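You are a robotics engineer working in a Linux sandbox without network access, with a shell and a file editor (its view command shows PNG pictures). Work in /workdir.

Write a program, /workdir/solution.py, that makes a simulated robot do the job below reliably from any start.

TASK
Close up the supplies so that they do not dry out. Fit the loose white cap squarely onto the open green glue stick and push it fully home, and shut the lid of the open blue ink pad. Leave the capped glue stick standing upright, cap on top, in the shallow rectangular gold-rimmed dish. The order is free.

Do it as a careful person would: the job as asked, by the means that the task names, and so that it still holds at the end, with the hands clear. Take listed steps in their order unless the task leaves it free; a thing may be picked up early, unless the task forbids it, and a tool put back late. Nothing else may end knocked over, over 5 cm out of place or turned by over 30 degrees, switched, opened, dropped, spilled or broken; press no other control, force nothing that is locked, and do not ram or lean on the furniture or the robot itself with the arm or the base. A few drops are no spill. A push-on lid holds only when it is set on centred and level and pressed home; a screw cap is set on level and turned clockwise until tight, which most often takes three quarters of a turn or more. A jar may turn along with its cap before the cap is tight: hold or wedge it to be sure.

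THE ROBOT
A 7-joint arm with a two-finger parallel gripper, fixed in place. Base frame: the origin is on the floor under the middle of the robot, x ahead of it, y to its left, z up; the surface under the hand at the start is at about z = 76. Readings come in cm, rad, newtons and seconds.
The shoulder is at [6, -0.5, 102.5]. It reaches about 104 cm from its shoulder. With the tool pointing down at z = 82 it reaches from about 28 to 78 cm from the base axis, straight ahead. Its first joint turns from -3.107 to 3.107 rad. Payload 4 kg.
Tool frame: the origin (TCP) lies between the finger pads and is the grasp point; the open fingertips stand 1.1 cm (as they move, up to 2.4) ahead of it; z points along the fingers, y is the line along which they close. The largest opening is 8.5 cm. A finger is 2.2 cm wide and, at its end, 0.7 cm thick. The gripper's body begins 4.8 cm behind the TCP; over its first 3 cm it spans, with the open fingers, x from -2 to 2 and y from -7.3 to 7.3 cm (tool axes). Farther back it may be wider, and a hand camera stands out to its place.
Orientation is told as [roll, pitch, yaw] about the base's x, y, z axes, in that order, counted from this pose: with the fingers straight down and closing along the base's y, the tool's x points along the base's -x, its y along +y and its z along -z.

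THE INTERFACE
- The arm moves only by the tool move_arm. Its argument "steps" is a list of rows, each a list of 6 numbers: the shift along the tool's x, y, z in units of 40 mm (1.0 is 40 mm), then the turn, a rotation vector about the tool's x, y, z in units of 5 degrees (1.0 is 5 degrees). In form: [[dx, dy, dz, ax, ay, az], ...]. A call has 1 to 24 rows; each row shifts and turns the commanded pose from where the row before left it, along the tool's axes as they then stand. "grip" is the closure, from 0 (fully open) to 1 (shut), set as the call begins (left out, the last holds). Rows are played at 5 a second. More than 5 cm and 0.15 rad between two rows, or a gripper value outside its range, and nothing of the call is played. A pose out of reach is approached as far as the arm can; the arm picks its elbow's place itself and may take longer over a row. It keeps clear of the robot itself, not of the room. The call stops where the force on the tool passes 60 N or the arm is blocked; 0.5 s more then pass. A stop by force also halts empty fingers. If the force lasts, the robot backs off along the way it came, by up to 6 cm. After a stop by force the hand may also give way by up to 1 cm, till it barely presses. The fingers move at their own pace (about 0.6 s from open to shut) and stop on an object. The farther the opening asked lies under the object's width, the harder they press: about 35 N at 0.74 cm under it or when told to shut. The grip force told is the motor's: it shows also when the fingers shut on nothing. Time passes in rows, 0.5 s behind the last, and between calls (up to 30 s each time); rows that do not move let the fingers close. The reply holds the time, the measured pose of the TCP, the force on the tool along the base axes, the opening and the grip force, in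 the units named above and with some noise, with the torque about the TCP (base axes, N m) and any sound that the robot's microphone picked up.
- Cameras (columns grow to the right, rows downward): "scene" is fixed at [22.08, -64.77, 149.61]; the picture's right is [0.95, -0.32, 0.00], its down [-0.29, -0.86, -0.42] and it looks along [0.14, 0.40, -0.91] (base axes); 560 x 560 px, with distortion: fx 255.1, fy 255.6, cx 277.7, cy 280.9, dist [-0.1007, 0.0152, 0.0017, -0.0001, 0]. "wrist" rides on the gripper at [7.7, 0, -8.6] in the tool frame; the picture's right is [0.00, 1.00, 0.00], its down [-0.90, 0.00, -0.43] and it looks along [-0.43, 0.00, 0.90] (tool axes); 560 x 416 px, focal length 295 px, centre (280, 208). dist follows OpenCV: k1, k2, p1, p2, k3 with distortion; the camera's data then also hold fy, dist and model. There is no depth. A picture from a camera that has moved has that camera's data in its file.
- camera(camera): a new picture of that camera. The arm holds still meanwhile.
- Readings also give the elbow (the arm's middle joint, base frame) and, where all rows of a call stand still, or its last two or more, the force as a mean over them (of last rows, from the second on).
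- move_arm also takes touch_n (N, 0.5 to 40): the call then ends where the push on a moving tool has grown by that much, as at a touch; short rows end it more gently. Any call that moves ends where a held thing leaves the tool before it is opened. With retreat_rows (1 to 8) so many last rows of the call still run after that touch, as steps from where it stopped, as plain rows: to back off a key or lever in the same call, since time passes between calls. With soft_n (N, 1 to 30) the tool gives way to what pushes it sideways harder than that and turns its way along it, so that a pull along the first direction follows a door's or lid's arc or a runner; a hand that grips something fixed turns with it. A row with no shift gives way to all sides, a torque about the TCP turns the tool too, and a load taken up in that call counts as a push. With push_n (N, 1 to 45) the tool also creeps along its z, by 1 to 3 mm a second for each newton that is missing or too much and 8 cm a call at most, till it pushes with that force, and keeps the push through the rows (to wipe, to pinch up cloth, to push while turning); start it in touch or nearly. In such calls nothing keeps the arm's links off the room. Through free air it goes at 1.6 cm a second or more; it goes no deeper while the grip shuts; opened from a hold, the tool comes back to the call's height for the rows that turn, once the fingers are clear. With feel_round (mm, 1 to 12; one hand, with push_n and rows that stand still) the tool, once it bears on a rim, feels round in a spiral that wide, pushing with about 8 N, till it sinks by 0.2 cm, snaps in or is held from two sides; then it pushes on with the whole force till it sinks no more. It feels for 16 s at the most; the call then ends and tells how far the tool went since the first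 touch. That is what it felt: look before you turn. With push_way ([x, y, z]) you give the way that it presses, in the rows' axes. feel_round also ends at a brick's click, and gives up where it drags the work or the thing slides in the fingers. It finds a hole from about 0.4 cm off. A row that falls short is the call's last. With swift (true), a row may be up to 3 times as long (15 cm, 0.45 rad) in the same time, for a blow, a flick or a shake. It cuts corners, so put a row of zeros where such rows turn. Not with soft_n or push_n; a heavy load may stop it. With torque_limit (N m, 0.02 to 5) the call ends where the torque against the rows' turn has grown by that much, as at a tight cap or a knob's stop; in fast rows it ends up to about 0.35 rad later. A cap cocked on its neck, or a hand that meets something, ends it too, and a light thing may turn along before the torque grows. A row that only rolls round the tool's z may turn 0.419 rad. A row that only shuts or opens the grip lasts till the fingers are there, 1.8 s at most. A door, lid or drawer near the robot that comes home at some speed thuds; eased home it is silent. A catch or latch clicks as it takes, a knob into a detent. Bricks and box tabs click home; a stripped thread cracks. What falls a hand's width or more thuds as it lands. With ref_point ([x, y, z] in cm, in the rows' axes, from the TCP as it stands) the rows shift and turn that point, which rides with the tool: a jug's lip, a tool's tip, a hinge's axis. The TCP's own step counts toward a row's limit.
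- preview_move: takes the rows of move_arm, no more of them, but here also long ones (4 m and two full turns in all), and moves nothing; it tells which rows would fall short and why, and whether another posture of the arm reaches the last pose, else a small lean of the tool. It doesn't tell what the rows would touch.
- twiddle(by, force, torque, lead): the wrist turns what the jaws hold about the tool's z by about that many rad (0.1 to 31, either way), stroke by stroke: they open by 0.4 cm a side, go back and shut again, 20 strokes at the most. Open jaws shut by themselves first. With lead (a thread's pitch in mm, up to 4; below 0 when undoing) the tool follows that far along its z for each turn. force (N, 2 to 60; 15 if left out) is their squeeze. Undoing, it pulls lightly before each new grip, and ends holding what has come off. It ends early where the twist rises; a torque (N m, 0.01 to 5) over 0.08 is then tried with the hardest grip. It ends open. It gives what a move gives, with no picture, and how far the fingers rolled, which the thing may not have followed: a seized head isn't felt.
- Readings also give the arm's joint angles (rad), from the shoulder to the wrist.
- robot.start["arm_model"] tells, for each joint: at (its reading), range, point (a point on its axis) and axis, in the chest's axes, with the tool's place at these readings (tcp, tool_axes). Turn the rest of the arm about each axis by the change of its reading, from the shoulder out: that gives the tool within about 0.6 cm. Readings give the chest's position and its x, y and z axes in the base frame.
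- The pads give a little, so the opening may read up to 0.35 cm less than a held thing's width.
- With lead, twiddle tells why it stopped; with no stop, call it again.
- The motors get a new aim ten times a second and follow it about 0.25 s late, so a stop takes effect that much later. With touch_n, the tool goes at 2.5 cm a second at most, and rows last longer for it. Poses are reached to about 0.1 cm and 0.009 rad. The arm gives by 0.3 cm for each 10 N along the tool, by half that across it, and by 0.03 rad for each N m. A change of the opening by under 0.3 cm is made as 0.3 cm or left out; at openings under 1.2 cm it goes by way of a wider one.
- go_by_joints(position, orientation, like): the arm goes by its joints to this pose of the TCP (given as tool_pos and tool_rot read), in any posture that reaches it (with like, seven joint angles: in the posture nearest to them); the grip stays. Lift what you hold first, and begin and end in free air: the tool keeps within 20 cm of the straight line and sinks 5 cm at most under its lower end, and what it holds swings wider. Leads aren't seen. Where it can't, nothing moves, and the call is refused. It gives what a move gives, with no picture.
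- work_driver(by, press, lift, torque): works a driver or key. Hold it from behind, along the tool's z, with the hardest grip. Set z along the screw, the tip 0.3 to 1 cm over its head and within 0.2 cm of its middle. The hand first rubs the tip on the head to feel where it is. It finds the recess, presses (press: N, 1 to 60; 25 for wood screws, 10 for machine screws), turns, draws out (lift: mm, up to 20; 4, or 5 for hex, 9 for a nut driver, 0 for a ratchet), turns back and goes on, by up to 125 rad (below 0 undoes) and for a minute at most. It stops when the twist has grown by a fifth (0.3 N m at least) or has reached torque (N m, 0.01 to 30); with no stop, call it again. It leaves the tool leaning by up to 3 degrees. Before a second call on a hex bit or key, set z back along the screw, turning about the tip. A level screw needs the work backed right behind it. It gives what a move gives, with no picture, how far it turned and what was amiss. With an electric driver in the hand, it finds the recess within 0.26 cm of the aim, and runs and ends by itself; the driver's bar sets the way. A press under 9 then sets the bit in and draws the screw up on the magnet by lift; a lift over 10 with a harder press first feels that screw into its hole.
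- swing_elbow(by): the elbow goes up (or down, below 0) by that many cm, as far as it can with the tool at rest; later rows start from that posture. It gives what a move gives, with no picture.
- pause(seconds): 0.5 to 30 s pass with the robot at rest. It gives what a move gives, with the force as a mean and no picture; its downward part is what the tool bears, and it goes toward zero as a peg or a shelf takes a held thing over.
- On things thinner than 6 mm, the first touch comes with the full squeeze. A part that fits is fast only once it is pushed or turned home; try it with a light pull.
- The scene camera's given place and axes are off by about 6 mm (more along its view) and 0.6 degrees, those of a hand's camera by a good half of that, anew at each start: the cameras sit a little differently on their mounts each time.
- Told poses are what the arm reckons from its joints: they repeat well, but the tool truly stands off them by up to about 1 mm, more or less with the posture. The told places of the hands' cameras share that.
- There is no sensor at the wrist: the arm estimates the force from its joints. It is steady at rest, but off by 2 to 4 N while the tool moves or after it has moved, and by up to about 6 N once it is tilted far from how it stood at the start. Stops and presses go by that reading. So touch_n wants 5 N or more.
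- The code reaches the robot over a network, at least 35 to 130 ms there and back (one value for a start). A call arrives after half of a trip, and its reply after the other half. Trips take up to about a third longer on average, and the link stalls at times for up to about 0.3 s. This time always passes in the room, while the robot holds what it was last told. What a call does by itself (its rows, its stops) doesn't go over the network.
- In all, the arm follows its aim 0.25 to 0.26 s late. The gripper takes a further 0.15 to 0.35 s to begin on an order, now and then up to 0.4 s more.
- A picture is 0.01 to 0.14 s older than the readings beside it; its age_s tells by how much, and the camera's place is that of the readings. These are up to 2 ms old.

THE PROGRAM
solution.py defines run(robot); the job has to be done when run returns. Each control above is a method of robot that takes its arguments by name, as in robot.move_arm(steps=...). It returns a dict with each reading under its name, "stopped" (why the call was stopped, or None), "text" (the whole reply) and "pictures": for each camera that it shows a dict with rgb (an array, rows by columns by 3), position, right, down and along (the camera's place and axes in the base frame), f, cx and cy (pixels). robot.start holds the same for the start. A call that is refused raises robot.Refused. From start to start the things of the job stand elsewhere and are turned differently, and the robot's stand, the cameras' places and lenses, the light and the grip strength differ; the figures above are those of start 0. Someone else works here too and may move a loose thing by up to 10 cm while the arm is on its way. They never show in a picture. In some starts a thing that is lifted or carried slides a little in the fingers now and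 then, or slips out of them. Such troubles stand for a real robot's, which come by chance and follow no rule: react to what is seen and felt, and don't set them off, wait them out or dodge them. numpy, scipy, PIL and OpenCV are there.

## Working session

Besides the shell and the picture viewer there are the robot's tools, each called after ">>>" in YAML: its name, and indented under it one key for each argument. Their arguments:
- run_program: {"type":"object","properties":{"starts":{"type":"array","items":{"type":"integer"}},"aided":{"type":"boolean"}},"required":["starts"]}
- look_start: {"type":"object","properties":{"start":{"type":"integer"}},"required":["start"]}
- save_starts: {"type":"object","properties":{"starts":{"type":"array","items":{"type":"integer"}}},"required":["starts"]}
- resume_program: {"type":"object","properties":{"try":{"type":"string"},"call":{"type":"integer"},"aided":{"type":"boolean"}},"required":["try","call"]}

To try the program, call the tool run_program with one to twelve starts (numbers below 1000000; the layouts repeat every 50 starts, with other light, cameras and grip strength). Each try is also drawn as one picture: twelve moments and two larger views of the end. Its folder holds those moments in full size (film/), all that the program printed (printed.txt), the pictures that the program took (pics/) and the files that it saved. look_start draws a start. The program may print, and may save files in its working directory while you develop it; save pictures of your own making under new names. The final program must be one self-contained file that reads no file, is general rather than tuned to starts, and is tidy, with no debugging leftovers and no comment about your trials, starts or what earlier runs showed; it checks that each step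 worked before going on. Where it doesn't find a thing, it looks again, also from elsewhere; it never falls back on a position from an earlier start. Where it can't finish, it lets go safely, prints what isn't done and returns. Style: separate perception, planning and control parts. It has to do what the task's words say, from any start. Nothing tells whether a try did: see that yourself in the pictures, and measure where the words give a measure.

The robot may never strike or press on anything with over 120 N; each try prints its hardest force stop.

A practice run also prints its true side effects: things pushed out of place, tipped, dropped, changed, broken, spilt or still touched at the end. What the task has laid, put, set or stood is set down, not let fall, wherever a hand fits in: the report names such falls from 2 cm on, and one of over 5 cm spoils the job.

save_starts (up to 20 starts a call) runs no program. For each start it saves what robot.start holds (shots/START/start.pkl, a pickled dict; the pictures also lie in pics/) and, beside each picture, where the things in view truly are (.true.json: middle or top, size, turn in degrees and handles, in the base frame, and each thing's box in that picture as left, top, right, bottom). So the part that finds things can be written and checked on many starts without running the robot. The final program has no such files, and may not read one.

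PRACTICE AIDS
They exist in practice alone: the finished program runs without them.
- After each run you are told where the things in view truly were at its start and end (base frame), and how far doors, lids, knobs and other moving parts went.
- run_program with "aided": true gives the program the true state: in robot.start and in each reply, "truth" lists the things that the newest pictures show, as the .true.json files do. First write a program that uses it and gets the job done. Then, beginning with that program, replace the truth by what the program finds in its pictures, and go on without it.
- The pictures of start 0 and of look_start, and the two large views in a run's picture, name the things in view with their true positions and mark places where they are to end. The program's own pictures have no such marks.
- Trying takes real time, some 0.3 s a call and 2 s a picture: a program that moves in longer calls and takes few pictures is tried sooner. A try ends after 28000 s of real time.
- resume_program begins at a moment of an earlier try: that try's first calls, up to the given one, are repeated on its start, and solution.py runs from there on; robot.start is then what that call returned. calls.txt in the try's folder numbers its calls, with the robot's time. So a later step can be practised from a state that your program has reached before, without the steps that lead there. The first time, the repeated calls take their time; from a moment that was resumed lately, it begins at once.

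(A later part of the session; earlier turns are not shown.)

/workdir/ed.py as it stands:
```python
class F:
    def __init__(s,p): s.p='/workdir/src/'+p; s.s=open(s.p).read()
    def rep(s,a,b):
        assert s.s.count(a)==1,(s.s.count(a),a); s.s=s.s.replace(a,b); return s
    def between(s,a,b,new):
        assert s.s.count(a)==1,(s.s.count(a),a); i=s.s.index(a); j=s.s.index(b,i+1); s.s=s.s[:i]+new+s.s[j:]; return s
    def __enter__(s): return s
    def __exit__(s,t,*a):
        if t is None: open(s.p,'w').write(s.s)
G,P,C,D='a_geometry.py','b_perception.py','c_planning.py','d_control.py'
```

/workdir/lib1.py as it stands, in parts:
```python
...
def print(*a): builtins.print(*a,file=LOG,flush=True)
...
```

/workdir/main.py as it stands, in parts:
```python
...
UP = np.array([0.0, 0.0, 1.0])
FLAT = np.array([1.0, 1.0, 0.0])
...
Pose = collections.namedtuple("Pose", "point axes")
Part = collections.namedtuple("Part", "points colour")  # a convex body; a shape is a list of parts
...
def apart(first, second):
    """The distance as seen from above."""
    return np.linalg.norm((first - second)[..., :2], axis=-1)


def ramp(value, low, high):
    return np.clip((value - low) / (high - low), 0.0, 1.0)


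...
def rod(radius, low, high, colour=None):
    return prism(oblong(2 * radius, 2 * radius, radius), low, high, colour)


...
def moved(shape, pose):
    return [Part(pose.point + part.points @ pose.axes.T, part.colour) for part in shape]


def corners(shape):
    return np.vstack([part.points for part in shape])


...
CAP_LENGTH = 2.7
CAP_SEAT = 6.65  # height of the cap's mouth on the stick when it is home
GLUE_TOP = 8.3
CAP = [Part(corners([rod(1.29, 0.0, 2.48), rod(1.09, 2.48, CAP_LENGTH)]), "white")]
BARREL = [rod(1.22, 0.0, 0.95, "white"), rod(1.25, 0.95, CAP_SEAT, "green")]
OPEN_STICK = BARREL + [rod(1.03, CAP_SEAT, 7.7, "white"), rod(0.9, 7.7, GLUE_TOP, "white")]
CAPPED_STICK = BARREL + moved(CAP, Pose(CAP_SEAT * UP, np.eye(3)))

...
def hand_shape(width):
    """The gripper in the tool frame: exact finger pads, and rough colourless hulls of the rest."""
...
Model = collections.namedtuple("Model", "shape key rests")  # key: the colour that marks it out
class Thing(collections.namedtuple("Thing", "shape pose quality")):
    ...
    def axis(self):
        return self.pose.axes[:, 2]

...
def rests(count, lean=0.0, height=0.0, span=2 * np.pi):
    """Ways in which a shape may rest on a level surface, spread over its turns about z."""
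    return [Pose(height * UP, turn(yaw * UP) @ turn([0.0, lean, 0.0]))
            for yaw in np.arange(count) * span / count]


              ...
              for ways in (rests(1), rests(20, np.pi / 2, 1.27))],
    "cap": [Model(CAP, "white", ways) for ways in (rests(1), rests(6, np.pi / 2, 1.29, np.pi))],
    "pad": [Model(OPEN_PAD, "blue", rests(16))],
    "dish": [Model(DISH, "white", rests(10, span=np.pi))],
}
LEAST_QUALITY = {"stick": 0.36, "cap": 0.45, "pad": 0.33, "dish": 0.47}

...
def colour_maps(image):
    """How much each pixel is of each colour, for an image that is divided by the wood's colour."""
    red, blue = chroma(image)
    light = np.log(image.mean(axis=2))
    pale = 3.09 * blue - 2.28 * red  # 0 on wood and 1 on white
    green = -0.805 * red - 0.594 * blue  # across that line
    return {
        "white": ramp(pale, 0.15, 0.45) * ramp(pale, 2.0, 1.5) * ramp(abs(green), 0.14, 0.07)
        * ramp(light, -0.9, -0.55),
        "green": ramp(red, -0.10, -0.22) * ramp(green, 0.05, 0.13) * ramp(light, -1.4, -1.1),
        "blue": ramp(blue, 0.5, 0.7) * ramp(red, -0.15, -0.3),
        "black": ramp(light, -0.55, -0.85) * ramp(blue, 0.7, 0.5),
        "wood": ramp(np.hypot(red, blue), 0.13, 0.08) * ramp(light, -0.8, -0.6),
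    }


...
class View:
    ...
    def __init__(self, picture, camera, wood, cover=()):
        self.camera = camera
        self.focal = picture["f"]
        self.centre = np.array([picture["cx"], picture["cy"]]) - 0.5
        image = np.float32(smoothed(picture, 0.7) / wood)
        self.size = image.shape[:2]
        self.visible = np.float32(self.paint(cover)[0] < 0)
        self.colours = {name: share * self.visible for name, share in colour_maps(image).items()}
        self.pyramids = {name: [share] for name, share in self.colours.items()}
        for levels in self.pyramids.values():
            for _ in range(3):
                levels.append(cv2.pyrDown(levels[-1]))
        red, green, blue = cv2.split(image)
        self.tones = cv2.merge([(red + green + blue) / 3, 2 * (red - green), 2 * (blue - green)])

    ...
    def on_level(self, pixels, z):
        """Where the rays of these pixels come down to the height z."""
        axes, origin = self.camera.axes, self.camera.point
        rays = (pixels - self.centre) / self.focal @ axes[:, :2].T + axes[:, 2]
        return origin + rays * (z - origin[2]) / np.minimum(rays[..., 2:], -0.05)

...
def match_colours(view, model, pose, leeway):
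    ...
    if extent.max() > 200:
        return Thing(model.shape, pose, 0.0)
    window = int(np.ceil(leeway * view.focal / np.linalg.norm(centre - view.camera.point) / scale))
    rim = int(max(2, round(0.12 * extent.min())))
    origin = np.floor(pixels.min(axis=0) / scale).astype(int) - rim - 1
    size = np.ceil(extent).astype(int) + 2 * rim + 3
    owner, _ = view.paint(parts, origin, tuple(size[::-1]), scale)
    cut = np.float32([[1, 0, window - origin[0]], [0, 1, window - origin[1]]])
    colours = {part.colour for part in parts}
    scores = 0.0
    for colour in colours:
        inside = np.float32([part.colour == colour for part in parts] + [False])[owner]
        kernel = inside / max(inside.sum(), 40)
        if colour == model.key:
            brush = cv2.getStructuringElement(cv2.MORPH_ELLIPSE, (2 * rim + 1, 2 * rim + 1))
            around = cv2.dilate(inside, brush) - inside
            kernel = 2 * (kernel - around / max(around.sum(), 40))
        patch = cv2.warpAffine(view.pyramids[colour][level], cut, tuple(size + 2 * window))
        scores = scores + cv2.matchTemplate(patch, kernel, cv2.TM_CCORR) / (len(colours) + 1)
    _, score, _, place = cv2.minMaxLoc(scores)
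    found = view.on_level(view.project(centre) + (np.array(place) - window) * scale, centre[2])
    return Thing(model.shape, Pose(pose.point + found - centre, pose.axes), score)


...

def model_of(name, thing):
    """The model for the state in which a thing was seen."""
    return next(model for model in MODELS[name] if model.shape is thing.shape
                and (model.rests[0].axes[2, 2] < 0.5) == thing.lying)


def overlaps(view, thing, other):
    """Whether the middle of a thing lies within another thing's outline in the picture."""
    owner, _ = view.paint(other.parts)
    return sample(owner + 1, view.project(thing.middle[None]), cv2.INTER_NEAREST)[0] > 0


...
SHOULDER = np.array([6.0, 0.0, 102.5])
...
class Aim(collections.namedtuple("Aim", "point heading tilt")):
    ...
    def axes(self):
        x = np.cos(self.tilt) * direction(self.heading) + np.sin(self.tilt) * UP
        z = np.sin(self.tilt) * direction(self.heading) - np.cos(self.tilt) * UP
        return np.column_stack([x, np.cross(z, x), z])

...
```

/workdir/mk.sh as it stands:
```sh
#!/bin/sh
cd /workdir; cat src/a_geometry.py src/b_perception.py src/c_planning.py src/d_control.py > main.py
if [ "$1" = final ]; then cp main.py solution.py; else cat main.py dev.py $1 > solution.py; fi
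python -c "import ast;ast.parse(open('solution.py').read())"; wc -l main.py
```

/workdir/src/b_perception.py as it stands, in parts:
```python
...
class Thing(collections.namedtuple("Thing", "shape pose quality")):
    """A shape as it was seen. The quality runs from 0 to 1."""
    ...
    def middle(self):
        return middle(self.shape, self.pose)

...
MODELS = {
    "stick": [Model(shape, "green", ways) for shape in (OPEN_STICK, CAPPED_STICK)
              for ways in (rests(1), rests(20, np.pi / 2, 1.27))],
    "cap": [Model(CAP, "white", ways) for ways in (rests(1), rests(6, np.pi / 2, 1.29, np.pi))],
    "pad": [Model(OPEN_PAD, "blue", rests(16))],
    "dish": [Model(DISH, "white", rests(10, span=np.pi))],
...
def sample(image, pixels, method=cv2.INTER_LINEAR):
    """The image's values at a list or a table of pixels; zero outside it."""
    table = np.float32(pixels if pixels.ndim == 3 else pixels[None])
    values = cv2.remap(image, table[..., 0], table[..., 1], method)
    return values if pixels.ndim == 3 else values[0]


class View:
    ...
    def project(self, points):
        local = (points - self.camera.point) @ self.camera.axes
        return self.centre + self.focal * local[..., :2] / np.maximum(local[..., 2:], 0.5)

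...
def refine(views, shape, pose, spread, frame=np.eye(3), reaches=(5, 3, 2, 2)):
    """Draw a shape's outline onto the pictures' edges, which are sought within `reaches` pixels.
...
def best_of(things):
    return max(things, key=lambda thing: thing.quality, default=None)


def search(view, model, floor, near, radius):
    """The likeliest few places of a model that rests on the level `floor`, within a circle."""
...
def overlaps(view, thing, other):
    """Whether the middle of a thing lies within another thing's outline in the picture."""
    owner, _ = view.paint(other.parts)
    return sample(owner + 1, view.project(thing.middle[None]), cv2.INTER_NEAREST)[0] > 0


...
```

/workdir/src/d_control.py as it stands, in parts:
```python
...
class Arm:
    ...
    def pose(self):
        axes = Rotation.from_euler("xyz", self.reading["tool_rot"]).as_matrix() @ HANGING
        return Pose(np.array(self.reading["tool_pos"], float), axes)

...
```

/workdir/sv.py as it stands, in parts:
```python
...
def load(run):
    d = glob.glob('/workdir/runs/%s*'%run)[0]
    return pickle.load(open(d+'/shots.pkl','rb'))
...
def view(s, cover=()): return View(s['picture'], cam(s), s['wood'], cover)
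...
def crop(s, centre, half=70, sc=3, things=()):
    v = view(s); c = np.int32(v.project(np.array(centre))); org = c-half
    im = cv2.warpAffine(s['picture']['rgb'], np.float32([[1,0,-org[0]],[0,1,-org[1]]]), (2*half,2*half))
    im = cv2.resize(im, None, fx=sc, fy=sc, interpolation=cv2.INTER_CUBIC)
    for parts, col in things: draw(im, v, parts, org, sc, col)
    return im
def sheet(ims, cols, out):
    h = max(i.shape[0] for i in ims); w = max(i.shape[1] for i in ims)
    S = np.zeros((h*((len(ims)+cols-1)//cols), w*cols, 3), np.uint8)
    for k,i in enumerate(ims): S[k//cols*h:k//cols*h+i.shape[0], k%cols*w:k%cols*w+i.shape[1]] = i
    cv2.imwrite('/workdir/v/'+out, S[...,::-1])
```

>>> run_program:
  starts: [47,59,44,91,30,140]
  aided: true

```text
start 47: the program ran to its end; ended at 256 s after 118 calls; force stops 0; side effects: none; picture: runs/019_start47/film.png
truly, at the start (base frame, cm): glue stick middle [63.4, -15.8, 80.1], turned -17.0 degrees; blue ink pad lid middle [64.6, -41.5, 80.5], turned to 110.1 degrees (shut 0.0, open 150.0); gold-rimmed dish middle [35.2, -85.9, 77.1], turned 135.0 degrees; glue stick cap middle [55.9, -30.4, 77.3], turned 135.0 degrees
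truly, at the end (base frame, cm): glue stick middle [63.4, -15.8, 80.1], turned -17.0 degrees; blue ink pad lid middle [64.9, -42.4, 80.1], turned to 121.4 degrees (shut 0.0, open 150.0); gold-rimmed dish middle [35.2, -85.9, 77.1], turned 135.0 degrees; glue stick cap middle [54.0, -36.0, 77.3], turned 81.0 degrees; red marker middle [48.8, -44.4, 76.8], turned 121.0 degrees; red marker cap middle [44.2, -47.0, 76.8], turned 121.0 degrees; brown chipboard tag middle [33.9, -42.4, 76.1], turned 142.0 degrees; blue ink pad middle [69.1, -37.6, 76.7], turned 138.0 degrees; gold button middle [51.8, -55.8, 76.8], turned 169.0 degrees; gold button middle [52.0, -57.0, 77.1], turned -72.0 degrees; gold button middle [51.1, -57.6, 76.8], turned -157.0 degrees; gold button middle [52.7, -57.7, 77.4], turned -38.0 degrees; white chipboard tag middle [26.9, -35.4, 76.1], turned 126.0 degrees; gold button middle [53.2, -58.7, 77.1], turned -89.0 degrees; clear charm box middle [50.0, -59.1, 77.6], turned 123.0 degrees; gold button middle [46.8, -59.0, 76.8], turned -106.0 degrees
truly, parts that move: blue ink pad lid turns from 0 (shut) to 150 (open) degrees: 110.1 at the start, 110.1 to 121.4 on the way, 121.4 at the end; red ink pad lid turns from 0 (shut) to 150 (open) degrees: -0 at the start, -0 to -0 on the way, -0 at the end
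t=256 calls=118 pics=26 cpu=27

start 59: the program ran to its end; ended at 263 s after 108 calls; force stops 0; side effects: none; picture: runs/019_start59/film.png
truly, at the start (base frame, cm): glue stick middle [50.0, 35.4, 80.1], turned -122.0 degrees; blue ink pad lid middle [75.0, 16.3, 80.5], turned to 110.1 degrees (shut 0.0, open 150.0); gold-rimmed dish middle [85.7, -35.9, 77.1], turned 180.0 degrees; white chipboard tag middle [44.0, -6.0, 76.1], turned 171.0 degrees; memories stamp middle [45.0, -18.0, 77.5], turned 175.0 degrees; brown chipboard tag middle [54.0, -6.0, 76.1], turned -173.0 degrees; hello stamp middle [55.0, -18.0, 77.5], turned -176.0 degrees; crepe glue eraser middle [33.0, -15.0, 76.5], turned -168.0 degrees; red marker cap middle [64.5, -2.0, 76.8], turned 166.0 degrees; red ink pad lid middle [39.0, -29.9, 77.6], turned to -0.0 degrees (shut 0.0, open 150.0); red marker middle [65.9, 3.1, 76.8], turned 166.0 degrees; red ink pad middle [39.0, -30.0, 76.7], turned 180.0 degrees; pencil middle [66.0, -18.0, 76.4], turned -92.0 degrees; glue stick cap middle [61.0, 18.0, 77.3], turned 180.0 degrees; gold button middle [74.8, -8.7, 76.8], turned -61.0 degrees
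truly, at the end (base frame, cm): glue stick middle [50.0, 35.4, 80.1], turned -122.0 degrees; blue ink pad lid middle [75.0, 16.3, 80.5], turned to 110.1 degrees (shut 0.0, open 150.0); gold-rimmed dish middle [85.7, -35.9, 77.1], turned 180.0 degrees; glue stick cap middle [60.7, 8.9, 77.3], turned -53.0 degrees; red marker middle [65.9, 3.1, 76.8], turned 166.0 degrees; red marker cap middle [64.5, -2.0, 76.8], turned 166.0 degrees; blue ink pad middle [75.0, 22.0, 76.7], turned 180.0 degrees; brown chipboard tag middle [54.0, -6.0, 76.1], turned -173.0 degrees; clear charm box middle [77.2, -6.5, 77.6], turned 168.0 degrees; white chipboard tag middle [44.0, -6.0, 76.1], turned 171.0 degrees; pencil middle [66.0, -18.0, 76.4], turned -92.0 degrees; hello stamp middle [55.0, -18.0, 77.5], turned -176.0 degrees; trimmer rail middle [85.8, -9.3, 77.8], turned to -0.0 degrees (shut 0.0, open 100.0); memories stamp middle [45.0, -18.0, 77.5], turned 175.0 degrees; paper trimmer middle [91.4, -11.9, 77.4], turned 168.0 degrees; crepe glue eraser middle [33.0, -15.0, 76.5], turned -168.0 degrees
truly, parts that move: blue ink pad lid turns from 0 (shut) to 150 (open) degrees: 110.1 at the start, 110.1 to 110.1 on the way, 110.1 at the end; red ink pad lid turns from 0 (shut) to 150 (open) degrees: -0 at the start, -0 to -0 on the way, -0 at the end; spray cleaner trigger turns from 0 (shut) to 20 (open) degrees: -0 at the start, -0 to -0 on the way, -0 at the end; daylight lamp switch rocker turns from -7 (shut) to 7 (open) degrees: 7 at the start, 7 to 7 on the way, 7 at the end; bottom left embellishment cabinet drawer slides from 0 (shut) to 125 (open) mm: 0 at the start, 0 to 0 on the way, 0 at the end; trimmer rail turns from 0 (shut) to 100 (open) degrees: -0 at the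 start, -0 to -0 on the way, -0 at the end
self.pressing:
           ~~~~~~~~~^^^^^^^^^^^^^^^^^^^^^^^
  File "solution.py", line 961, in push
    raise Setback("what was held has slipped out")
<run_path>.Setback: what was held has slipped out

t=263 calls=108 pics=23 cpu=39

start 44: the program ran to its end; ended at 320 s after 134 calls; force stops 0; side effects: none; picture: runs/019_start44/film.png
truly, at the start (base frame, cm): glue stick middle [36.7, 0.9, 80.1], turned -30.0 degrees; blue ink pad lid middle [75.0, 16.3, 80.5], turned to 110.1 degrees (shut 0.0, open 150.0); gold-rimmed dish middle [85.7, -35.9, 77.1], turned 180.0 degrees; memories stamp middle [45.0, -18.0, 77.5], turned 175.0 degrees; hello stamp middle [55.0, -18.0, 77.5], turned -176.0 degrees; red ink pad lid middle [39.0, -29.9, 77.6], turned to -0.0 degrees (shut 0.0, open 150.0); red ink pad middle [39.0, -30.0, 76.7], turned 180.0 degrees; crepe glue eraser middle [33.0, -15.0, 76.5], turned -168.0 degrees; pencil middle [66.0, -18.0, 76.4], turned -92.0 degrees; white chipboard tag middle [44.0, -6.0, 76.1], turned 171.0 degrees; brown chipboard tag middle [54.0, -6.0, 76.1], turned -173.0 degrees; ball-tipped scoring stylus middle [67.1, -36.0, 76.4], turned 68.0 degrees; spray cleaner trigger middle [28.5, -54.3, 98.5], turned to -0.0 degrees (shut 0.0, open 20.0); spray cleaner middle [32.0, -53.0, 89.5], turned 20.0 degrees; red marker cap middle [64.5, -2.0, 76.8], turned 166.0 degrees; small white bowl middle [57.0, -52.0, 78.1], turned 180.0 degrees
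truly, at the end (base frame, cm): glue stick middle [36.7, 0.9, 80.1], turned -30.0 degrees; blue ink pad lid middle [75.0, 16.3, 80.5], turned to 110.1 degrees (shut 0.0, open 150.0); gold-rimmed dish middle [85.7, -35.9, 77.1], turned 180.0 degrees; glue stick cap middle [54.0, 12.0, 77.3], turned -126.0 degrees; brown chipboard tag middle [54.0, -6.0, 76.1], turned -173.0 degrees; red marker middle [65.9, 3.1, 76.8], turned 166.0 degrees; white chipboard tag middle [44.0, -6.0, 76.1], turned 171.0 degrees; red marker cap middle [64.5, -2.0, 76.8], turned 166.0 degrees; hello stamp middle [55.0, -18.0, 77.5], turned -176.0 degrees; blue ink pad middle [75.0, 22.0, 76.7], turned 180.0 degrees; crepe glue eraser middle [33.0, -15.0, 76.5], turned -168.0 degrees; clear charm box middle [77.2, -6.5, 77.6], turned 168.0 degrees; pencil middle [66.0, -18.0, 76.4], turned -92.0 degrees; trimmer rail middle [85.8, -9.3, 77.8], turned to -0.0 degrees (shut 0.0, open 100.0); black offcut middle [81.9, -15.6, 76.6], its own corners [[84.7, -10.7, 76.4], [76.4, -14.5, 76.3], [79.1, -20.5, 76.5], [87.4, -16.8, 76.5]], 100% lying open; red ink pad lid middle [39.0, -29.9, 77.6], turned to -0.0 degrees (shut 0.0, open 150.0)
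truly, parts that move: blue ink pad lid turns from 0 (shut) to 150 (open) degrees: 110.1 at the start, 110.1 to 110.1 on the way, 110.1 at the end; red ink pad lid turns from 0 (shut) to 150 (open) degrees: -0 at the start, -0 to -0 on the way, -0 at the end; spray cleaner trigger turns from 0 (shut) to 20 (open) degrees: -0 at the start, -0 to -0 on the way, -0 at the end; daylight lamp switch rocker turns from -7 (shut) to 7 (open) degrees: 7 at the start, 7 to 7 on the way, 7 at the end; top middle embellishment cabinet drawer slides from 0 (shut) to 125 (open) mm: 0 at the start, 0 to 0 on the way, 0 at the end; middle middle embellishment cabinet drawer slides from 0 (shut) to 125 (open) mm: 0 at the start, 0 to 0 on the way, 0 at the end; bottom left embellishment cabinet drawer slides from 0 (shut) to 125 (open) mm: 0 at the start, 0 to 0 on the way, 0 at the end; trimmer rail turns from 0 (shut) to 100 (open) degrees: -0 at the start, -0 to -0 on the way, -0 at the end
t=320 calls=134 pics=30 cpu=44

start 91: the program ran to its end; ended at 276 s after 124 calls; force stops 0; side effects: none; picture: runs/019_start91/film.png
truly, at the start (base frame, cm): glue stick middle [72.3, -29.2, 80.1], turned -66.0 degrees; blue ink pad lid middle [64.6, -41.5, 80.5], turned to 110.1 degrees (shut 0.0, open 150.0); gold-rimmed dish middle [35.2, -85.9, 77.1], turned 135.0 degrees; glue stick cap middle [55.9, -30.4, 77.3], turned 135.0 degrees; blue ink pad middle [68.6, -37.5, 76.7], turned 135.0 degrees; red marker middle [48.8, -44.4, 76.8], turned 121.0 degrees; white chipboard tag middle [26.9, -35.4, 76.1], turned 126.0 degrees; red marker cap middle [44.2, -47.0, 76.8], turned 121.0 degrees; brown chipboard tag middle [33.9, -42.4, 76.1], turned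 142.0 degrees
truly, at the end (base frame, cm): glue stick middle [72.3, -29.2, 80.1], turned -66.0 degrees; blue ink pad lid middle [64.6, -41.5, 80.5], turned to 110.1 degrees (shut 0.0, open 150.0); gold-rimmed dish middle [35.2, -85.9, 77.1], turned 135.0 degrees; glue stick cap middle [54.1, -36.0, 77.3], turned -32.0 degrees; red marker middle [48.8, -44.4, 76.8], turned 121.0 degrees; red marker cap middle [44.2, -47.0, 76.8], turned 121.0 degrees; brown chipboard tag middle [33.9, -42.4, 76.1], turned 142.0 degrees; blue ink pad middle [68.6, -37.5, 76.7], turned 135.0 degrees; gold button middle [51.8, -55.8, 76.8], turned 169.0 degrees; gold button middle [52.0, -57.0, 77.1], turned -72.0 degrees; gold button middle [51.1, -57.6, 76.8], turned -157.0 degrees; gold button middle [52.7, -57.7, 77.4], turned -38.0 degrees; white chipboard tag middle [26.9, -35.4, 76.1], turned 126.0 degrees; gold button middle [53.2, -58.7, 77.1], turned -89.0 degrees; clear charm box middle [50.0, -59.1, 77.6], turned 123.0 degrees; gold button middle [46.8, -59.0, 76.8], turned -106.0 degrees
truly, parts that move: blue ink pad lid turns from 0 (shut) to 150 (open) degrees: 110.1 at the start, 110.1 to 110.1 on the way, 110.1 at the end; red ink pad lid turns from 0 (shut) to 150 (open) degrees: -0 at the start, -0 to -0 on the way, -0 at the end
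t=276 calls=124 pics=26 cpu=29

start 30: the program ran to its end; ended at 336 s after 135 calls; force stops 0; side effects: none; picture: runs/019_start30/film.png
truly, at the start (base frame, cm): glue stick middle [39.1, 8.8, 80.1], turned 159.0 degrees; blue ink pad lid middle [75.0, 16.3, 80.5], turned to 110.1 degrees (shut 0.0, open 150.0); gold-rimmed dish middle [85.7, -35.9, 77.1], turned 180.0 degrees; memories stamp middle [45.0, -18.0, 77.5], turned 175.0 degrees; hello stamp middle [55.0, -18.0, 77.5], turned -176.0 degrees; white chipboard tag middle [44.0, -6.0, 76.1], turned 171.0 degrees; crepe glue eraser middle [33.0, -15.0, 76.5], turned -168.0 degrees; brown chipboard tag middle [54.0, -6.0, 76.1], turned -173.0 degrees; red ink pad lid middle [39.0, -29.9, 77.6], turned to -0.0 degrees (shut 0.0, open 150.0); red ink pad middle [39.0, -30.0, 76.7], turned 180.0 degrees; pencil middle [66.0, -18.0, 76.4], turned -92.0 degrees; red marker cap middle [64.5, -2.0, 76.8], turned 166.0 degrees; red marker middle [65.9, 3.1, 76.8], turned 166.0 degrees
truly, at the end (base frame, cm): glue stick middle [39.1, 8.8, 80.1], turned 159.0 degrees; blue ink pad lid middle [75.0, 16.3, 80.5], turned to 110.1 degrees (shut 0.0, open 150.0); gold-rimmed dish middle [85.7, -35.9, 77.1], turned 180.0 degrees; glue stick cap middle [58.0, 8.4, 77.3], turned 31.0 degrees; red marker middle [65.9, 3.1, 76.8], turned 166.0 degrees; brown chipboard tag middle [54.0, -6.0, 76.1], turned -173.0 degrees; red marker cap middle [64.5, -2.0, 76.8], turned 166.0 degrees; white chipboard tag middle [44.0, -6.0, 76.1], turned 171.0 degrees; clear charm box middle [77.2, -6.5, 77.6], turned 168.0 degrees; memories stamp middle [45.0, -18.0, 77.5], turned 175.0 degrees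; blue ink pad middle [75.0, 22.0, 76.7], turned 180.0 degrees; crepe glue eraser middle [33.0, -15.0, 76.5], turned -168.0 degrees; trimmer rail middle [85.8, -9.3, 77.8], turned to -0.0 degrees (shut 0.0, open 100.0); black offcut middle [81.9, -15.6, 76.6], its own corners [[84.7, -10.7, 76.4], [76.4, -14.5, 76.3], [79.1, -20.5, 76.5], [87.4, -16.8, 76.5]], 100% lying open; red ink pad lid middle [39.0, -29.9, 77.6], turned to -0.0 degrees (shut 0.0, open 150.0); red ink pad middle [39.0, -30.0, 76.7], turned 180.0 degrees
truly, parts that move: blue ink pad lid turns from 0 (shut) to 150 (open) degrees: 110.1 at the start, 110.1 to 110.1 on the way, 110.1 at the end; red ink pad lid turns from 0 (shut) to 150 (open) degrees: -0 at the start, -0 to -0 on the way, -0 at the end; spray cleaner trigger turns from 0 (shut) to 20 (open) degrees: -0 at the start, -0 to -0 on the way, -0 at the end; daylight lamp switch rocker turns from -7 (shut) to 7 (open) degrees: 7 at the start, 7 to 7 on the way, 7 at the end; bottom left embellishment cabinet drawer slides from 0 (shut) to 125 (open) mm: 0 at the start, 0 to 0 on the way, 0 at the end; trimmer rail turns from 0 (shut) to 100 (open) degrees: -0 at the start, -0 to -0 on the way, -0 at the end
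t=336 calls=135 pics=30 cpu=41

start 140: the program ran to its end; ended at 302 s after 134 calls; force stops 0; side effects: none; picture: runs/019_start140/film.png
truly, at the start (base frame, cm): glue stick middle [28.5, -26.1, 80.1], turned -118.0 degrees; blue ink pad lid middle [64.6, -41.5, 80.5], turned to 110.1 degrees (shut 0.0, open 150.0); gold-rimmed dish middle [35.2, -85.9, 77.1], turned 135.0 degrees; memories stamp middle [19.1, -44.5, 77.5], turned 130.0 degrees; red ink pad lid middle [6.5, -48.7, 77.6], turned to -0.0 degrees (shut 0.0, open 150.0); red ink pad middle [6.4, -48.8, 76.7], turned 135.0 degrees; crepe glue eraser middle [12.7, -33.9, 76.5], turned 147.0 degrees; hello stamp middle [26.2, -51.6, 77.5], turned 139.0 degrees; white chipboard tag middle [26.9, -35.4, 76.1], turned 126.0 degrees; brown chipboard tag middle [33.9, -42.4, 76.1], turned 142.0 degrees; spray cleaner middle [-14.8, -60.1, 89.5], turned -25.0 degrees; pencil middle [33.9, -59.4, 76.4], turned -137.0 degrees; ball-tipped scoring stylus middle [22.0, -72.9, 76.4], turned 23.0 degrees; red marker cap middle [44.2, -47.0, 76.8], turned 121.0 degrees; wooden wheel middle [-28.4, -43.8, 99.0], turned 175.0 degrees; felt wiping block middle [-6.4, -70.0, 77.4], turned 143.0 degrees
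truly, at the end (base frame, cm): glue stick middle [28.5, -26.1, 80.1], turned -118.0 degrees; blue ink pad lid middle [64.6, -41.5, 80.5], turned to 110.1 degrees (shut 0.0, open 150.0); gold-rimmed dish middle [35.2, -85.9, 77.1], turned 135.0 degrees; glue stick cap middle [48.1, -29.9, 77.3], turned 110.0 degrees; red marker middle [48.8, -44.4, 76.8], turned 121.0 degrees; brown chipboard tag middle [33.9, -42.4, 76.1], turned 142.0 degrees; red marker cap middle [44.2, -47.0, 76.8], turned 121.0 degrees; white chipboard tag middle [26.9, -35.4, 76.1], turned 126.0 degrees; blue ink pad middle [68.6, -37.5, 76.7], turned 135.0 degrees; memories stamp middle [19.1, -44.5, 77.5], turned 130.0 degrees; clear charm box middle [50.0, -59.1, 77.6], turned 123.0 degrees; crepe glue eraser middle [12.7, -33.9, 76.5], turned 147.0 degrees; trimmer rail middle [54.1, -67.2, 77.8], turned to -0.0 degrees (shut 0.0, open 100.0); black offcut middle [46.9, -69.0, 76.6], its own corners [[52.3, -67.5, 76.4], [43.8, -64.3, 76.3], [41.4, -70.4, 76.5], [50.0, -73.7, 76.5]], 100% lying open; red ink pad lid middle [6.5, -48.7, 77.6], turned to -0.0 degrees (shut 0.0, open 150.0); red ink pad middle [6.4, -48.8, 76.7], turned 135.0 degrees
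truly, parts that move: blue ink pad lid turns from 0 (shut) to 150 (open) degrees: 110.1 at the start, 110.1 to 110.1 on the way, 110.1 at the end; red ink pad lid turns from 0 (shut) to 150 (open) degrees: -0 at the start, -0 to -0 on the way, -0 at the end; trimmer rail turns from 0 (shut) to 100 (open) degrees: -0 at the start, -0 to -0 on the way, -0 at the end
t=302 calls=134 pics=30 cpu=35
```

```bash
cd /workdir && export OMP_NUM_THREADS=1 && cat > y.py <<'E'
from sv import *
ims=[]
for r in ('019_start44','019_start91','019_start30','019_start140'):
    row=[]
    for s in load(r):
        if 'label' in s:
            c=np.array(s['truth']['glue stick cap']['centre']); v=view(s); d=np.linalg.norm(c-v.camera.point); half=int(2.8*295/d)
            im=cv2.resize(crop(s,c,half,4),(110,110)); cv2.putText(im,s['label'],(2,10),0,.38,(255,255,0),1)
            p=(v.project(c+2.3*s['top'])-v.project(c))*55/half+55; cv2.circle(im,tuple(np.int32(p).tolist()),2,(255,0,0),-1)
            row.append(im)
    ims+=row+[np.zeros((110,110,3),np.uint8)]*(-len(row)%12)
sheet(ims,12,'a.png')
E
python y.py; grep -n "Setback\|left the tool" runs/019_start59/log.txt | cut -c1-200
```

```text
103:    #107 move n=21  [62.31, 10.81, 89.0] F [-0.7, 0.2, 3.9] w 1.68 0.0 q [-0.3, 1.0, -0.0, 1.2, -0.9, 1.4, 2.3] t 262.0 stopped in row 6: the held thing left the tool; the commande  {"joints allow
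122:    raise Setback("what was held has slipped out")
123:<run_path>.Setback: what was held has slipped out
```

View /workdir/v/a.png

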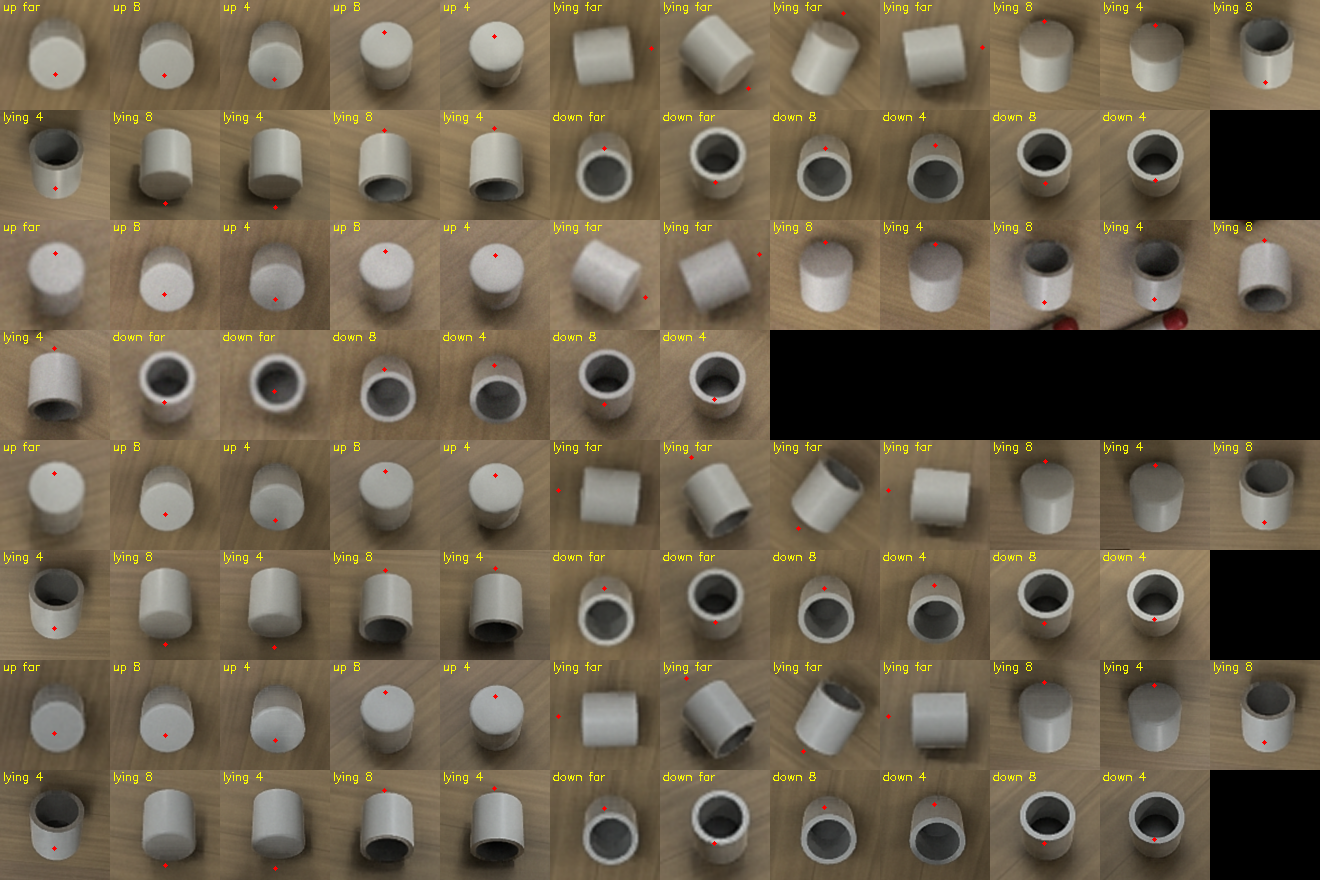

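```bash
cd /workdir && export OMP_NUM_THREADS=1 && cat > y.py <<'E'
from sv import *
np.set_printoptions(suppress=True,precision=2)
def hollowness(view, pose):
    sight = view.camera.point - middle(CAP, pose); sight/=np.linalg.norm(sight)
    facing = sight @ pose.axes[:,2]
    end = pose.point + CAP_LENGTH * (facing > 0) * pose.axes[:,2]
    across = np.cross(pose.axes[:,2], sight); across/=np.linalg.norm(across); up=np.cross(across,pose.axes[:,2])
    def light(radius, angles): return sample(view.tones, view.project(end + radius*(np.outer(np.cos(angles),across)+np.outer(np.sin(angles),up))))[:,0]
    A=np.concatenate([np.linspace(-.5,.5,7),np.pi+np.linspace(-.5,.5,7)])
    return facing, np.median(light(.5,np.linspace(0,6.28,16)))/np.median(light(1.14,A))
for r in sorted(glob.glob('runs/019_*')):
    for k,s in enumerate(load(r[5:])):
        if 'far' in s.get('label',''):
            c=np.array(s['truth']['glue stick cap']['centre']); v=view(s,moved(hand_shape(s['width']),Pose(*s['tool'])))
            F=[x for m in MODELS['cap'] for x in search(v,m,76,c,17)]
            T=[x for x in F if apart(x.middle,c)<1.5]; N=best_of([x for x in F if apart(x.middle,c)>=1.5])
            ax=s['top']; x=np.cross(UP,ax) if abs(ax[2])<.5 else np.array([1.,0,0]); R=np.column_stack([x,np.cross(ax,x),ax])
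            t=refine([v],CAP,Pose(c-1.35*ax,R),[.3,.3,0,0,0,.1])
            print(r[9:],k,s['label'],['%s%.2f'%('L' if x.lying else 'U',x.quality) for x in T],'FP %.2f'%(N.quality if N else 0),'edge %.2f'%t.quality,'facing %.2f ratio %.2f'%hollowness(v,t.pose))
E
timeout 500 python -u y.py
```

```text
start140 5 up far ['U0.89', 'L0.57'] FP 0.15 edge 0.98 facing 0.93 ratio 1.03
start140 11 lying far ['U0.38', 'L0.93'] FP 0.20 edge 1.00 facing -0.01 ratio 1.29
start140 12 lying far ['U0.35', 'L0.71'] FP 0.25 edge 0.80 facing -0.32 ratio 0.62
start140 13 lying far ['U0.38', 'L0.90'] FP 0.18 edge 0.97 facing -0.39 ratio 0.69
start140 14 lying far ['U0.35', 'L0.81'] FP 0.26 edge 0.95 facing 0.01 ratio 1.10
start140 24 down far ['U0.87', 'L0.62'] FP 0.17 edge 1.00 facing -0.93 ratio 0.43
start140 25 down far ['U0.15', 'L0.21'] FP 0.26 edge 0.47 facing -0.92 ratio 0.41
start30 5 up far ['U0.63', 'L0.41'] FP 0.17 edge 0.82 facing 0.92 ratio 1.11
start30 11 lying far ['U0.28', 'L0.92'] FP 0.27 edge 1.00 facing 0.04 ratio 1.18
start30 12 lying far ['U0.33', 'L0.68'] FP 0.31 edge 0.79 facing -0.35 ratio 0.64
start30 13 lying far ['U0.35', 'L0.87'] FP 0.25 edge 0.95 facing -0.36 ratio 0.74
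start30 14 lying far ['U0.31', 'L0.83'] FP 0.31 edge 0.93 facing -0.01 ratio 1.16
start30 24 down far ['U0.77', 'L0.50'] FP 0.24 edge 1.00 facing -0.93 ratio 0.39
start30 25 down far ['U0.15', 'L0.11'] FP 0.34 edge 0.55 facing -0.92 ratio 0.24
start44 5 up far ['U0.89', 'L0.46'] FP 0.17 edge 0.99 facing 0.93 ratio 1.04
start44 11 lying far ['U0.31', 'L0.90'] FP 0.26 edge 1.00 facing 0.04 ratio 1.16
start44 12 lying far ['U0.32', 'L0.77'] FP 0.25 edge 0.89 facing 0.28 ratio 1.02
start44 13 lying far ['U0.41', 'L0.92'] FP 0.21 edge 1.00 facing 0.41 ratio 1.07
start44 14 lying far ['U0.32', 'L0.87'] FP 0.23 edge 0.97 facing -0.02 ratio 1.08
start44 24 down far ['U0.77', 'L0.46'] FP 0.18 edge 0.99 facing -0.93 ratio 0.43
start44 25 down far ['U0.14', 'L0.12'] FP 0.25 edge 0.47 facing -0.92 ratio 0.36
start47 5 up far ['U0.64', 'L0.47'] FP 0.20 edge 0.82 facing 0.92 ratio 1.13
start47 11 lying far ['U0.48', 'L0.79'] FP 0.19 edge 0.92 facing -0.39 ratio 0.70
start47 12 lying far ['U0.38', 'L0.91'] FP 0.19 edge 0.98 facing -0.06 ratio 1.12
start47 20 down far ['U0.18', 'L0.43'] FP 0.19 edge 0.48 facing -0.92 ratio 0.45
start47 21 down far ['U0.14', 'L0.37'] FP 0.19 edge 0.90 facing -0.99 ratio 0.25
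start59 5 up far ['U0.94', 'L0.46'] FP 0.16 edge 0.99 facing 0.93 ratio 1.04
start59 11 lying far ['U0.32', 'L0.94'] FP 0.16 edge 1.00 facing 0.05 ratio 1.14
start59 12 lying far ['U0.39', 'L0.74'] FP 0.25 edge 0.83 facing -0.35 ratio 0.63
start59 13 lying far ['U0.34', 'L0.94'] FP 0.17 edge 1.00 facing -0.35 ratio 0.68
start59 14 lying far ['U0.37', 'L0.82'] FP 0.16 edge 0.90 facing -0.01 ratio 1.15
start91 5 up far ['U0.57', 'L0.37'] FP 0.16 edge 0.82 facing 0.92 ratio 1.13
start91 11 lying far ['U0.28', 'L0.82'] FP 0.19 edge 0.94 facing 0.20 ratio 1.01
start91 12 lying far ['U0.33', 'L0.88'] FP 0.18 edge 0.99 facing -0.06 ratio 1.11
start91 20 down far ['U0.17', 'L0.16'] FP 0.20 edge 0.52 facing -0.92 ratio 0.43
start91 21 down far ['U0.14', 'L0.32'] FP 0.19 edge 0.58 facing -0.99 ratio 0.40
```

```bash
cd /workdir && export OMP_NUM_THREADS=1 && cat > y.py <<'E'
from sv import *
np.set_printoptions(suppress=True,precision=2)
ims=[]
for r in sorted(glob.glob('runs/01[6-9]_*')):
    for k,s in enumerate(load(r[5:])[:3]):
        c=s['truth'].get('glue stick cap'); c=np.array(c['centre']) if c else np.zeros(3); st=np.array(s['truth']['glue stick']['centre'])
        v=view(s,moved(hand_shape(s['width']),Pose(*s['tool'])))
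        F=[x for m in MODELS['cap'] for x in search(v,m,76,SHOULDER,110)]
        T=best_of([x for x in F if apart(x.middle,c)<1.5])
        stick=Thing(OPEN_STICK,Pose(st*FLAT+76*UP,np.eye(3)),1)
        N=[x for x in F if apart(x.middle,c)>=1.5 and x.quality>.38 and not overlaps(v,x,stick)]
        if T or N: print(r[5:],k,'T %.2f'%(T.quality if T else 0),['%s%.2f'%('L' if x.lying else 'U',x.quality) for x in N])
        for x in N:
            im=crop(s,x.middle,36,2,[(x.parts,(255,0,0))]); cv2.putText(im,'%s %.2f'%(r[14:],x.quality),(2,10),0,.38,(255,255,0),1); ims.append(im)
sheet(ims,8,'a.png')
E
timeout 560 python -u y.py | tr '\n' ';'
```

```text
016_start10 0 T 0.59 [];016_start10 1 T 0.69 [];016_start20 0 T 0.59 [];016_start20 1 T 0.61 [];016_start21 0 T 0.63 [];016_start21 1 T 0.69 [];016_start40 0 T 0.59 [];016_start40 1 T 0.66 [];016_start41 0 T 0.59 [];016_start41 1 T 0.66 [];016_start49 0 T 0.65 [];016_start49 1 T 0.55 [];Traceback (most recent call last):
  File "/workdir/y.py", line 5, in <module>
    for k,s in enumerate(load(r[5:])[:3]):
                         ~~~~^^^^^^^
  File "/workdir/sv.py", line 6, in load
    return pickle.load(open(d+'/shots.pkl','rb'))
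                       ~~~~^^^^^^^^^^^^^^^^^^^^^
FileNotFoundError: [Errno 2] No such file or directory: '/workdir/runs/017_start116/shots.pkl'
```

View /workdir/v/a.png

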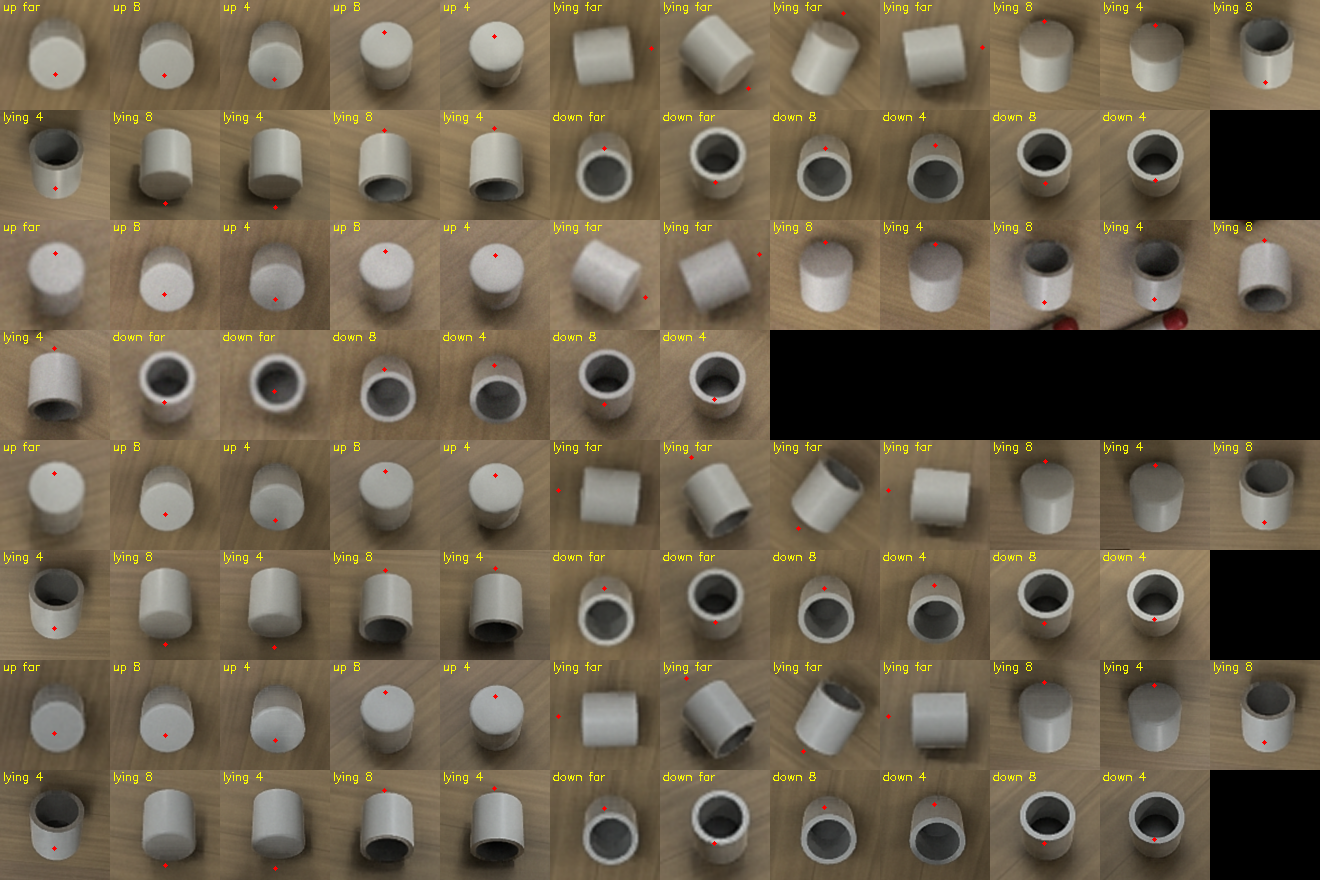

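```bash
cd /workdir && export OMP_NUM_THREADS=1 && cp main.py old_main.py && cat > e.py <<'E'
from ed import *
with F(G) as f:
    f.rep('''CAP = [Part(corners([rod(1.29, 0.0, 2.48), rod(1.09, 2.48, CAP_LENGTH)]), "white")]
''','''CAP_SHELL = Part(corners([rod(1.29, 0.0, 2.48), rod(1.09, 2.48, CAP_LENGTH)]), "white")
CAP = [CAP_SHELL, rod(1.0, 0.0, 0.0, "dim")]  # the mouth shows as a dim disc
''')
    f.rep('moved(CAP, Pose(CAP_SEAT','moved([CAP_SHELL], Pose(CAP_SEAT')
with F(P) as f:
    f.rep('''    "cap": [Model(CAP, "white", ways) for ways in (rests(1), rests(6, np.pi / 2, 1.29, np.pi))],''',
'''    "cap": [Model(CAP, "white", ways)
            for ways in (rests(1), rests(12, np.pi / 2, 1.29), rests(1, np.pi, CAP_LENGTH))],''')
    f.rep('''        "wood": ramp(''','''        "dim": ramp(light, -0.1, -0.35),
        "wood": ramp(''')
    f.rep('''        self.pyramids = {name: [share] for name, share in self.colours.items()}''',
'''        self.pyramids = {name: [share + UNKNOWN * (1 - self.visible)] for name, share in self.colours.items()}''')
    f.rep('''LEAST_QUALITY = {''','''UNKNOWN = 0.5  # the share of every colour where the picture shows nothing
LEAST_QUALITY = {''')
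    f.between('''    colours = {part.colour for part in parts}
    scores''','''    found = view.on_level(view.project(centre)''','''    scores = weights = 0.0
    for colour in {part.colour for part in parts}:
        inside = np.float32([part.colour == colour for part in parts] + [False])[owner]
        kernel, weight = inside / max(inside.sum(), 40), min(inside.sum() / 40, 1.0)
        if colour == model.key:
            brush = cv2.getStructuringElement(cv2.MORPH_ELLIPSE, (2 * rim + 1, 2 * rim + 1))
            around = cv2.dilate(inside, brush) - inside
            kernel, weight = 2 * (kernel - around / max(around.sum(), 40)), 2.0
        patch = cv2.warpAffine(view.pyramids[colour][level], cut, tuple(size + 2 * window),
                               borderValue=UNKNOWN)
        scores, weights = scores + cv2.matchTemplate(patch, kernel, cv2.TM_CCORR), weights + weight
    _, score, _, place = cv2.minMaxLoc(scores / weights)
''')
    f.between('''def model_of(''','''def overlaps(''','''def model_of(name, thing):
    """The model for the state in which a thing was seen."""
    return min((model for model in MODELS[name] if model.shape is thing.shape),
               key=lambda model: abs(model.rests[0].axes[2, 2] - thing.axis[2]))


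''')
E
python e.py && ./mk.sh && cat > tc.py <<'E'
from sv import *
import sys
np.set_printoptions(suppress=True,precision=2)
ims=[]
for r in sorted(glob.glob('runs/'+sys.argv[1])):
    if not glob.glob(r+'/shots.pkl'): continue
    o=[]
    for k,s in enumerate(load(r[5:])):
        if not (k<3 or 'far' in s.get('label','')): continue
        c=s['truth'].get('glue stick cap'); c=np.array(c['centre']) if c else np.zeros(3); st=np.array(s['truth']['glue stick']['centre'])
        v=view(s,moved(hand_shape(s['width']),Pose(*s['tool'])))
        F=[x for m in MODELS['cap'] for x in search(v,m,76,SHOULDER,110)]
        T=best_of([x for x in F if apart(x.middle,c)<1.5])
        stick=Thing(OPEN_STICK,Pose(st*FLAT+76*UP,np.eye(3)),1)
        N=[x for x in F if apart(x.middle,c)>=1.5 and x.quality>.42 and not overlaps(v,x,stick)]
        K=lambda x:'%s%.2f'%('L' if x.lying else 'U' if x.upright else 'D',x.quality)
        if T or N: o.append('%d%s:%s%s'%(k,s.get('label','')[:1],K(T) if T else '-',[K(x) for x in N] or ''))
        for x in N:
            im=crop(s,x.middle,36,2,[(x.parts,(255,0,0))]); cv2.putText(im,'%s %s'%(r[14:],K(x)),(2,10),0,.38,(255,255,0),1); ims.append(im)
    print(r[5:],*o)
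if ims: sheet(ims[:48],8,sys.argv[2])
E
(timeout 560 python -u tc.py '019_*' a.png > o1.txt &  timeout 560 python -u tc.py '01[568]_*' b.png > o2.txt; wait); cat o1.txt o2.txt
```

```text
1448 main.py
019_start140 0:U0.51 1:U0.66 5u:U0.89 11l:L0.93 12l:L0.69 13l:L0.89 14l:L0.85 24d:U0.87 25d:D0.55
019_start30 1:U0.45 2:U0.64 5u:U0.63 11l:L0.92 12l:L0.68 13l:L0.86 14l:L0.83 24d:U0.77 25d:D0.61
019_start44 1:U0.37['L0.44'] 2:U0.65 5u:U0.89 11l:L0.93 12l:L0.80 13l:L0.92 14l:L0.87 24d:U0.77 25d:D0.55
019_start47 1:U0.62 2:U0.54 5u:U0.64 11l:L0.79 12l:L0.89 20d:D0.53 21d:D0.56
019_start59 0:U0.68 1:U0.63['L0.44'] 5u:U0.94 11l:L0.94 12l:L0.77 13l:L0.92 14l:L0.86
019_start91 0:U0.52 1:U0.64 5u:U0.57 11l:L0.82 12l:L0.63 20d:D0.54 21d:D0.56
015_start0 0:U0.61 1:U0.66
015_start3 0:U0.44 1:U0.67
016_start10 0:U0.59 1:L0.70['L0.43']
016_start20 0:U0.59 1:U0.61
016_start21 0:U0.63 1:U0.69
016_start40 0:U0.59 1:U0.66
016_start41 0:U0.59 1:U0.66
016_start49 0:U0.65 1:U0.55
018_start24 0:U0.49['L0.43'] 1:U0.68
018_start4 0:U0.56 1:U0.67
018_start40 0:U0.60 1:U0.67
018_start41 0:U0.56 1:U0.67
018_start43 0:U0.64 1:U0.54['L0.45']
018_start49 0:U0.64 1:U0.55
```

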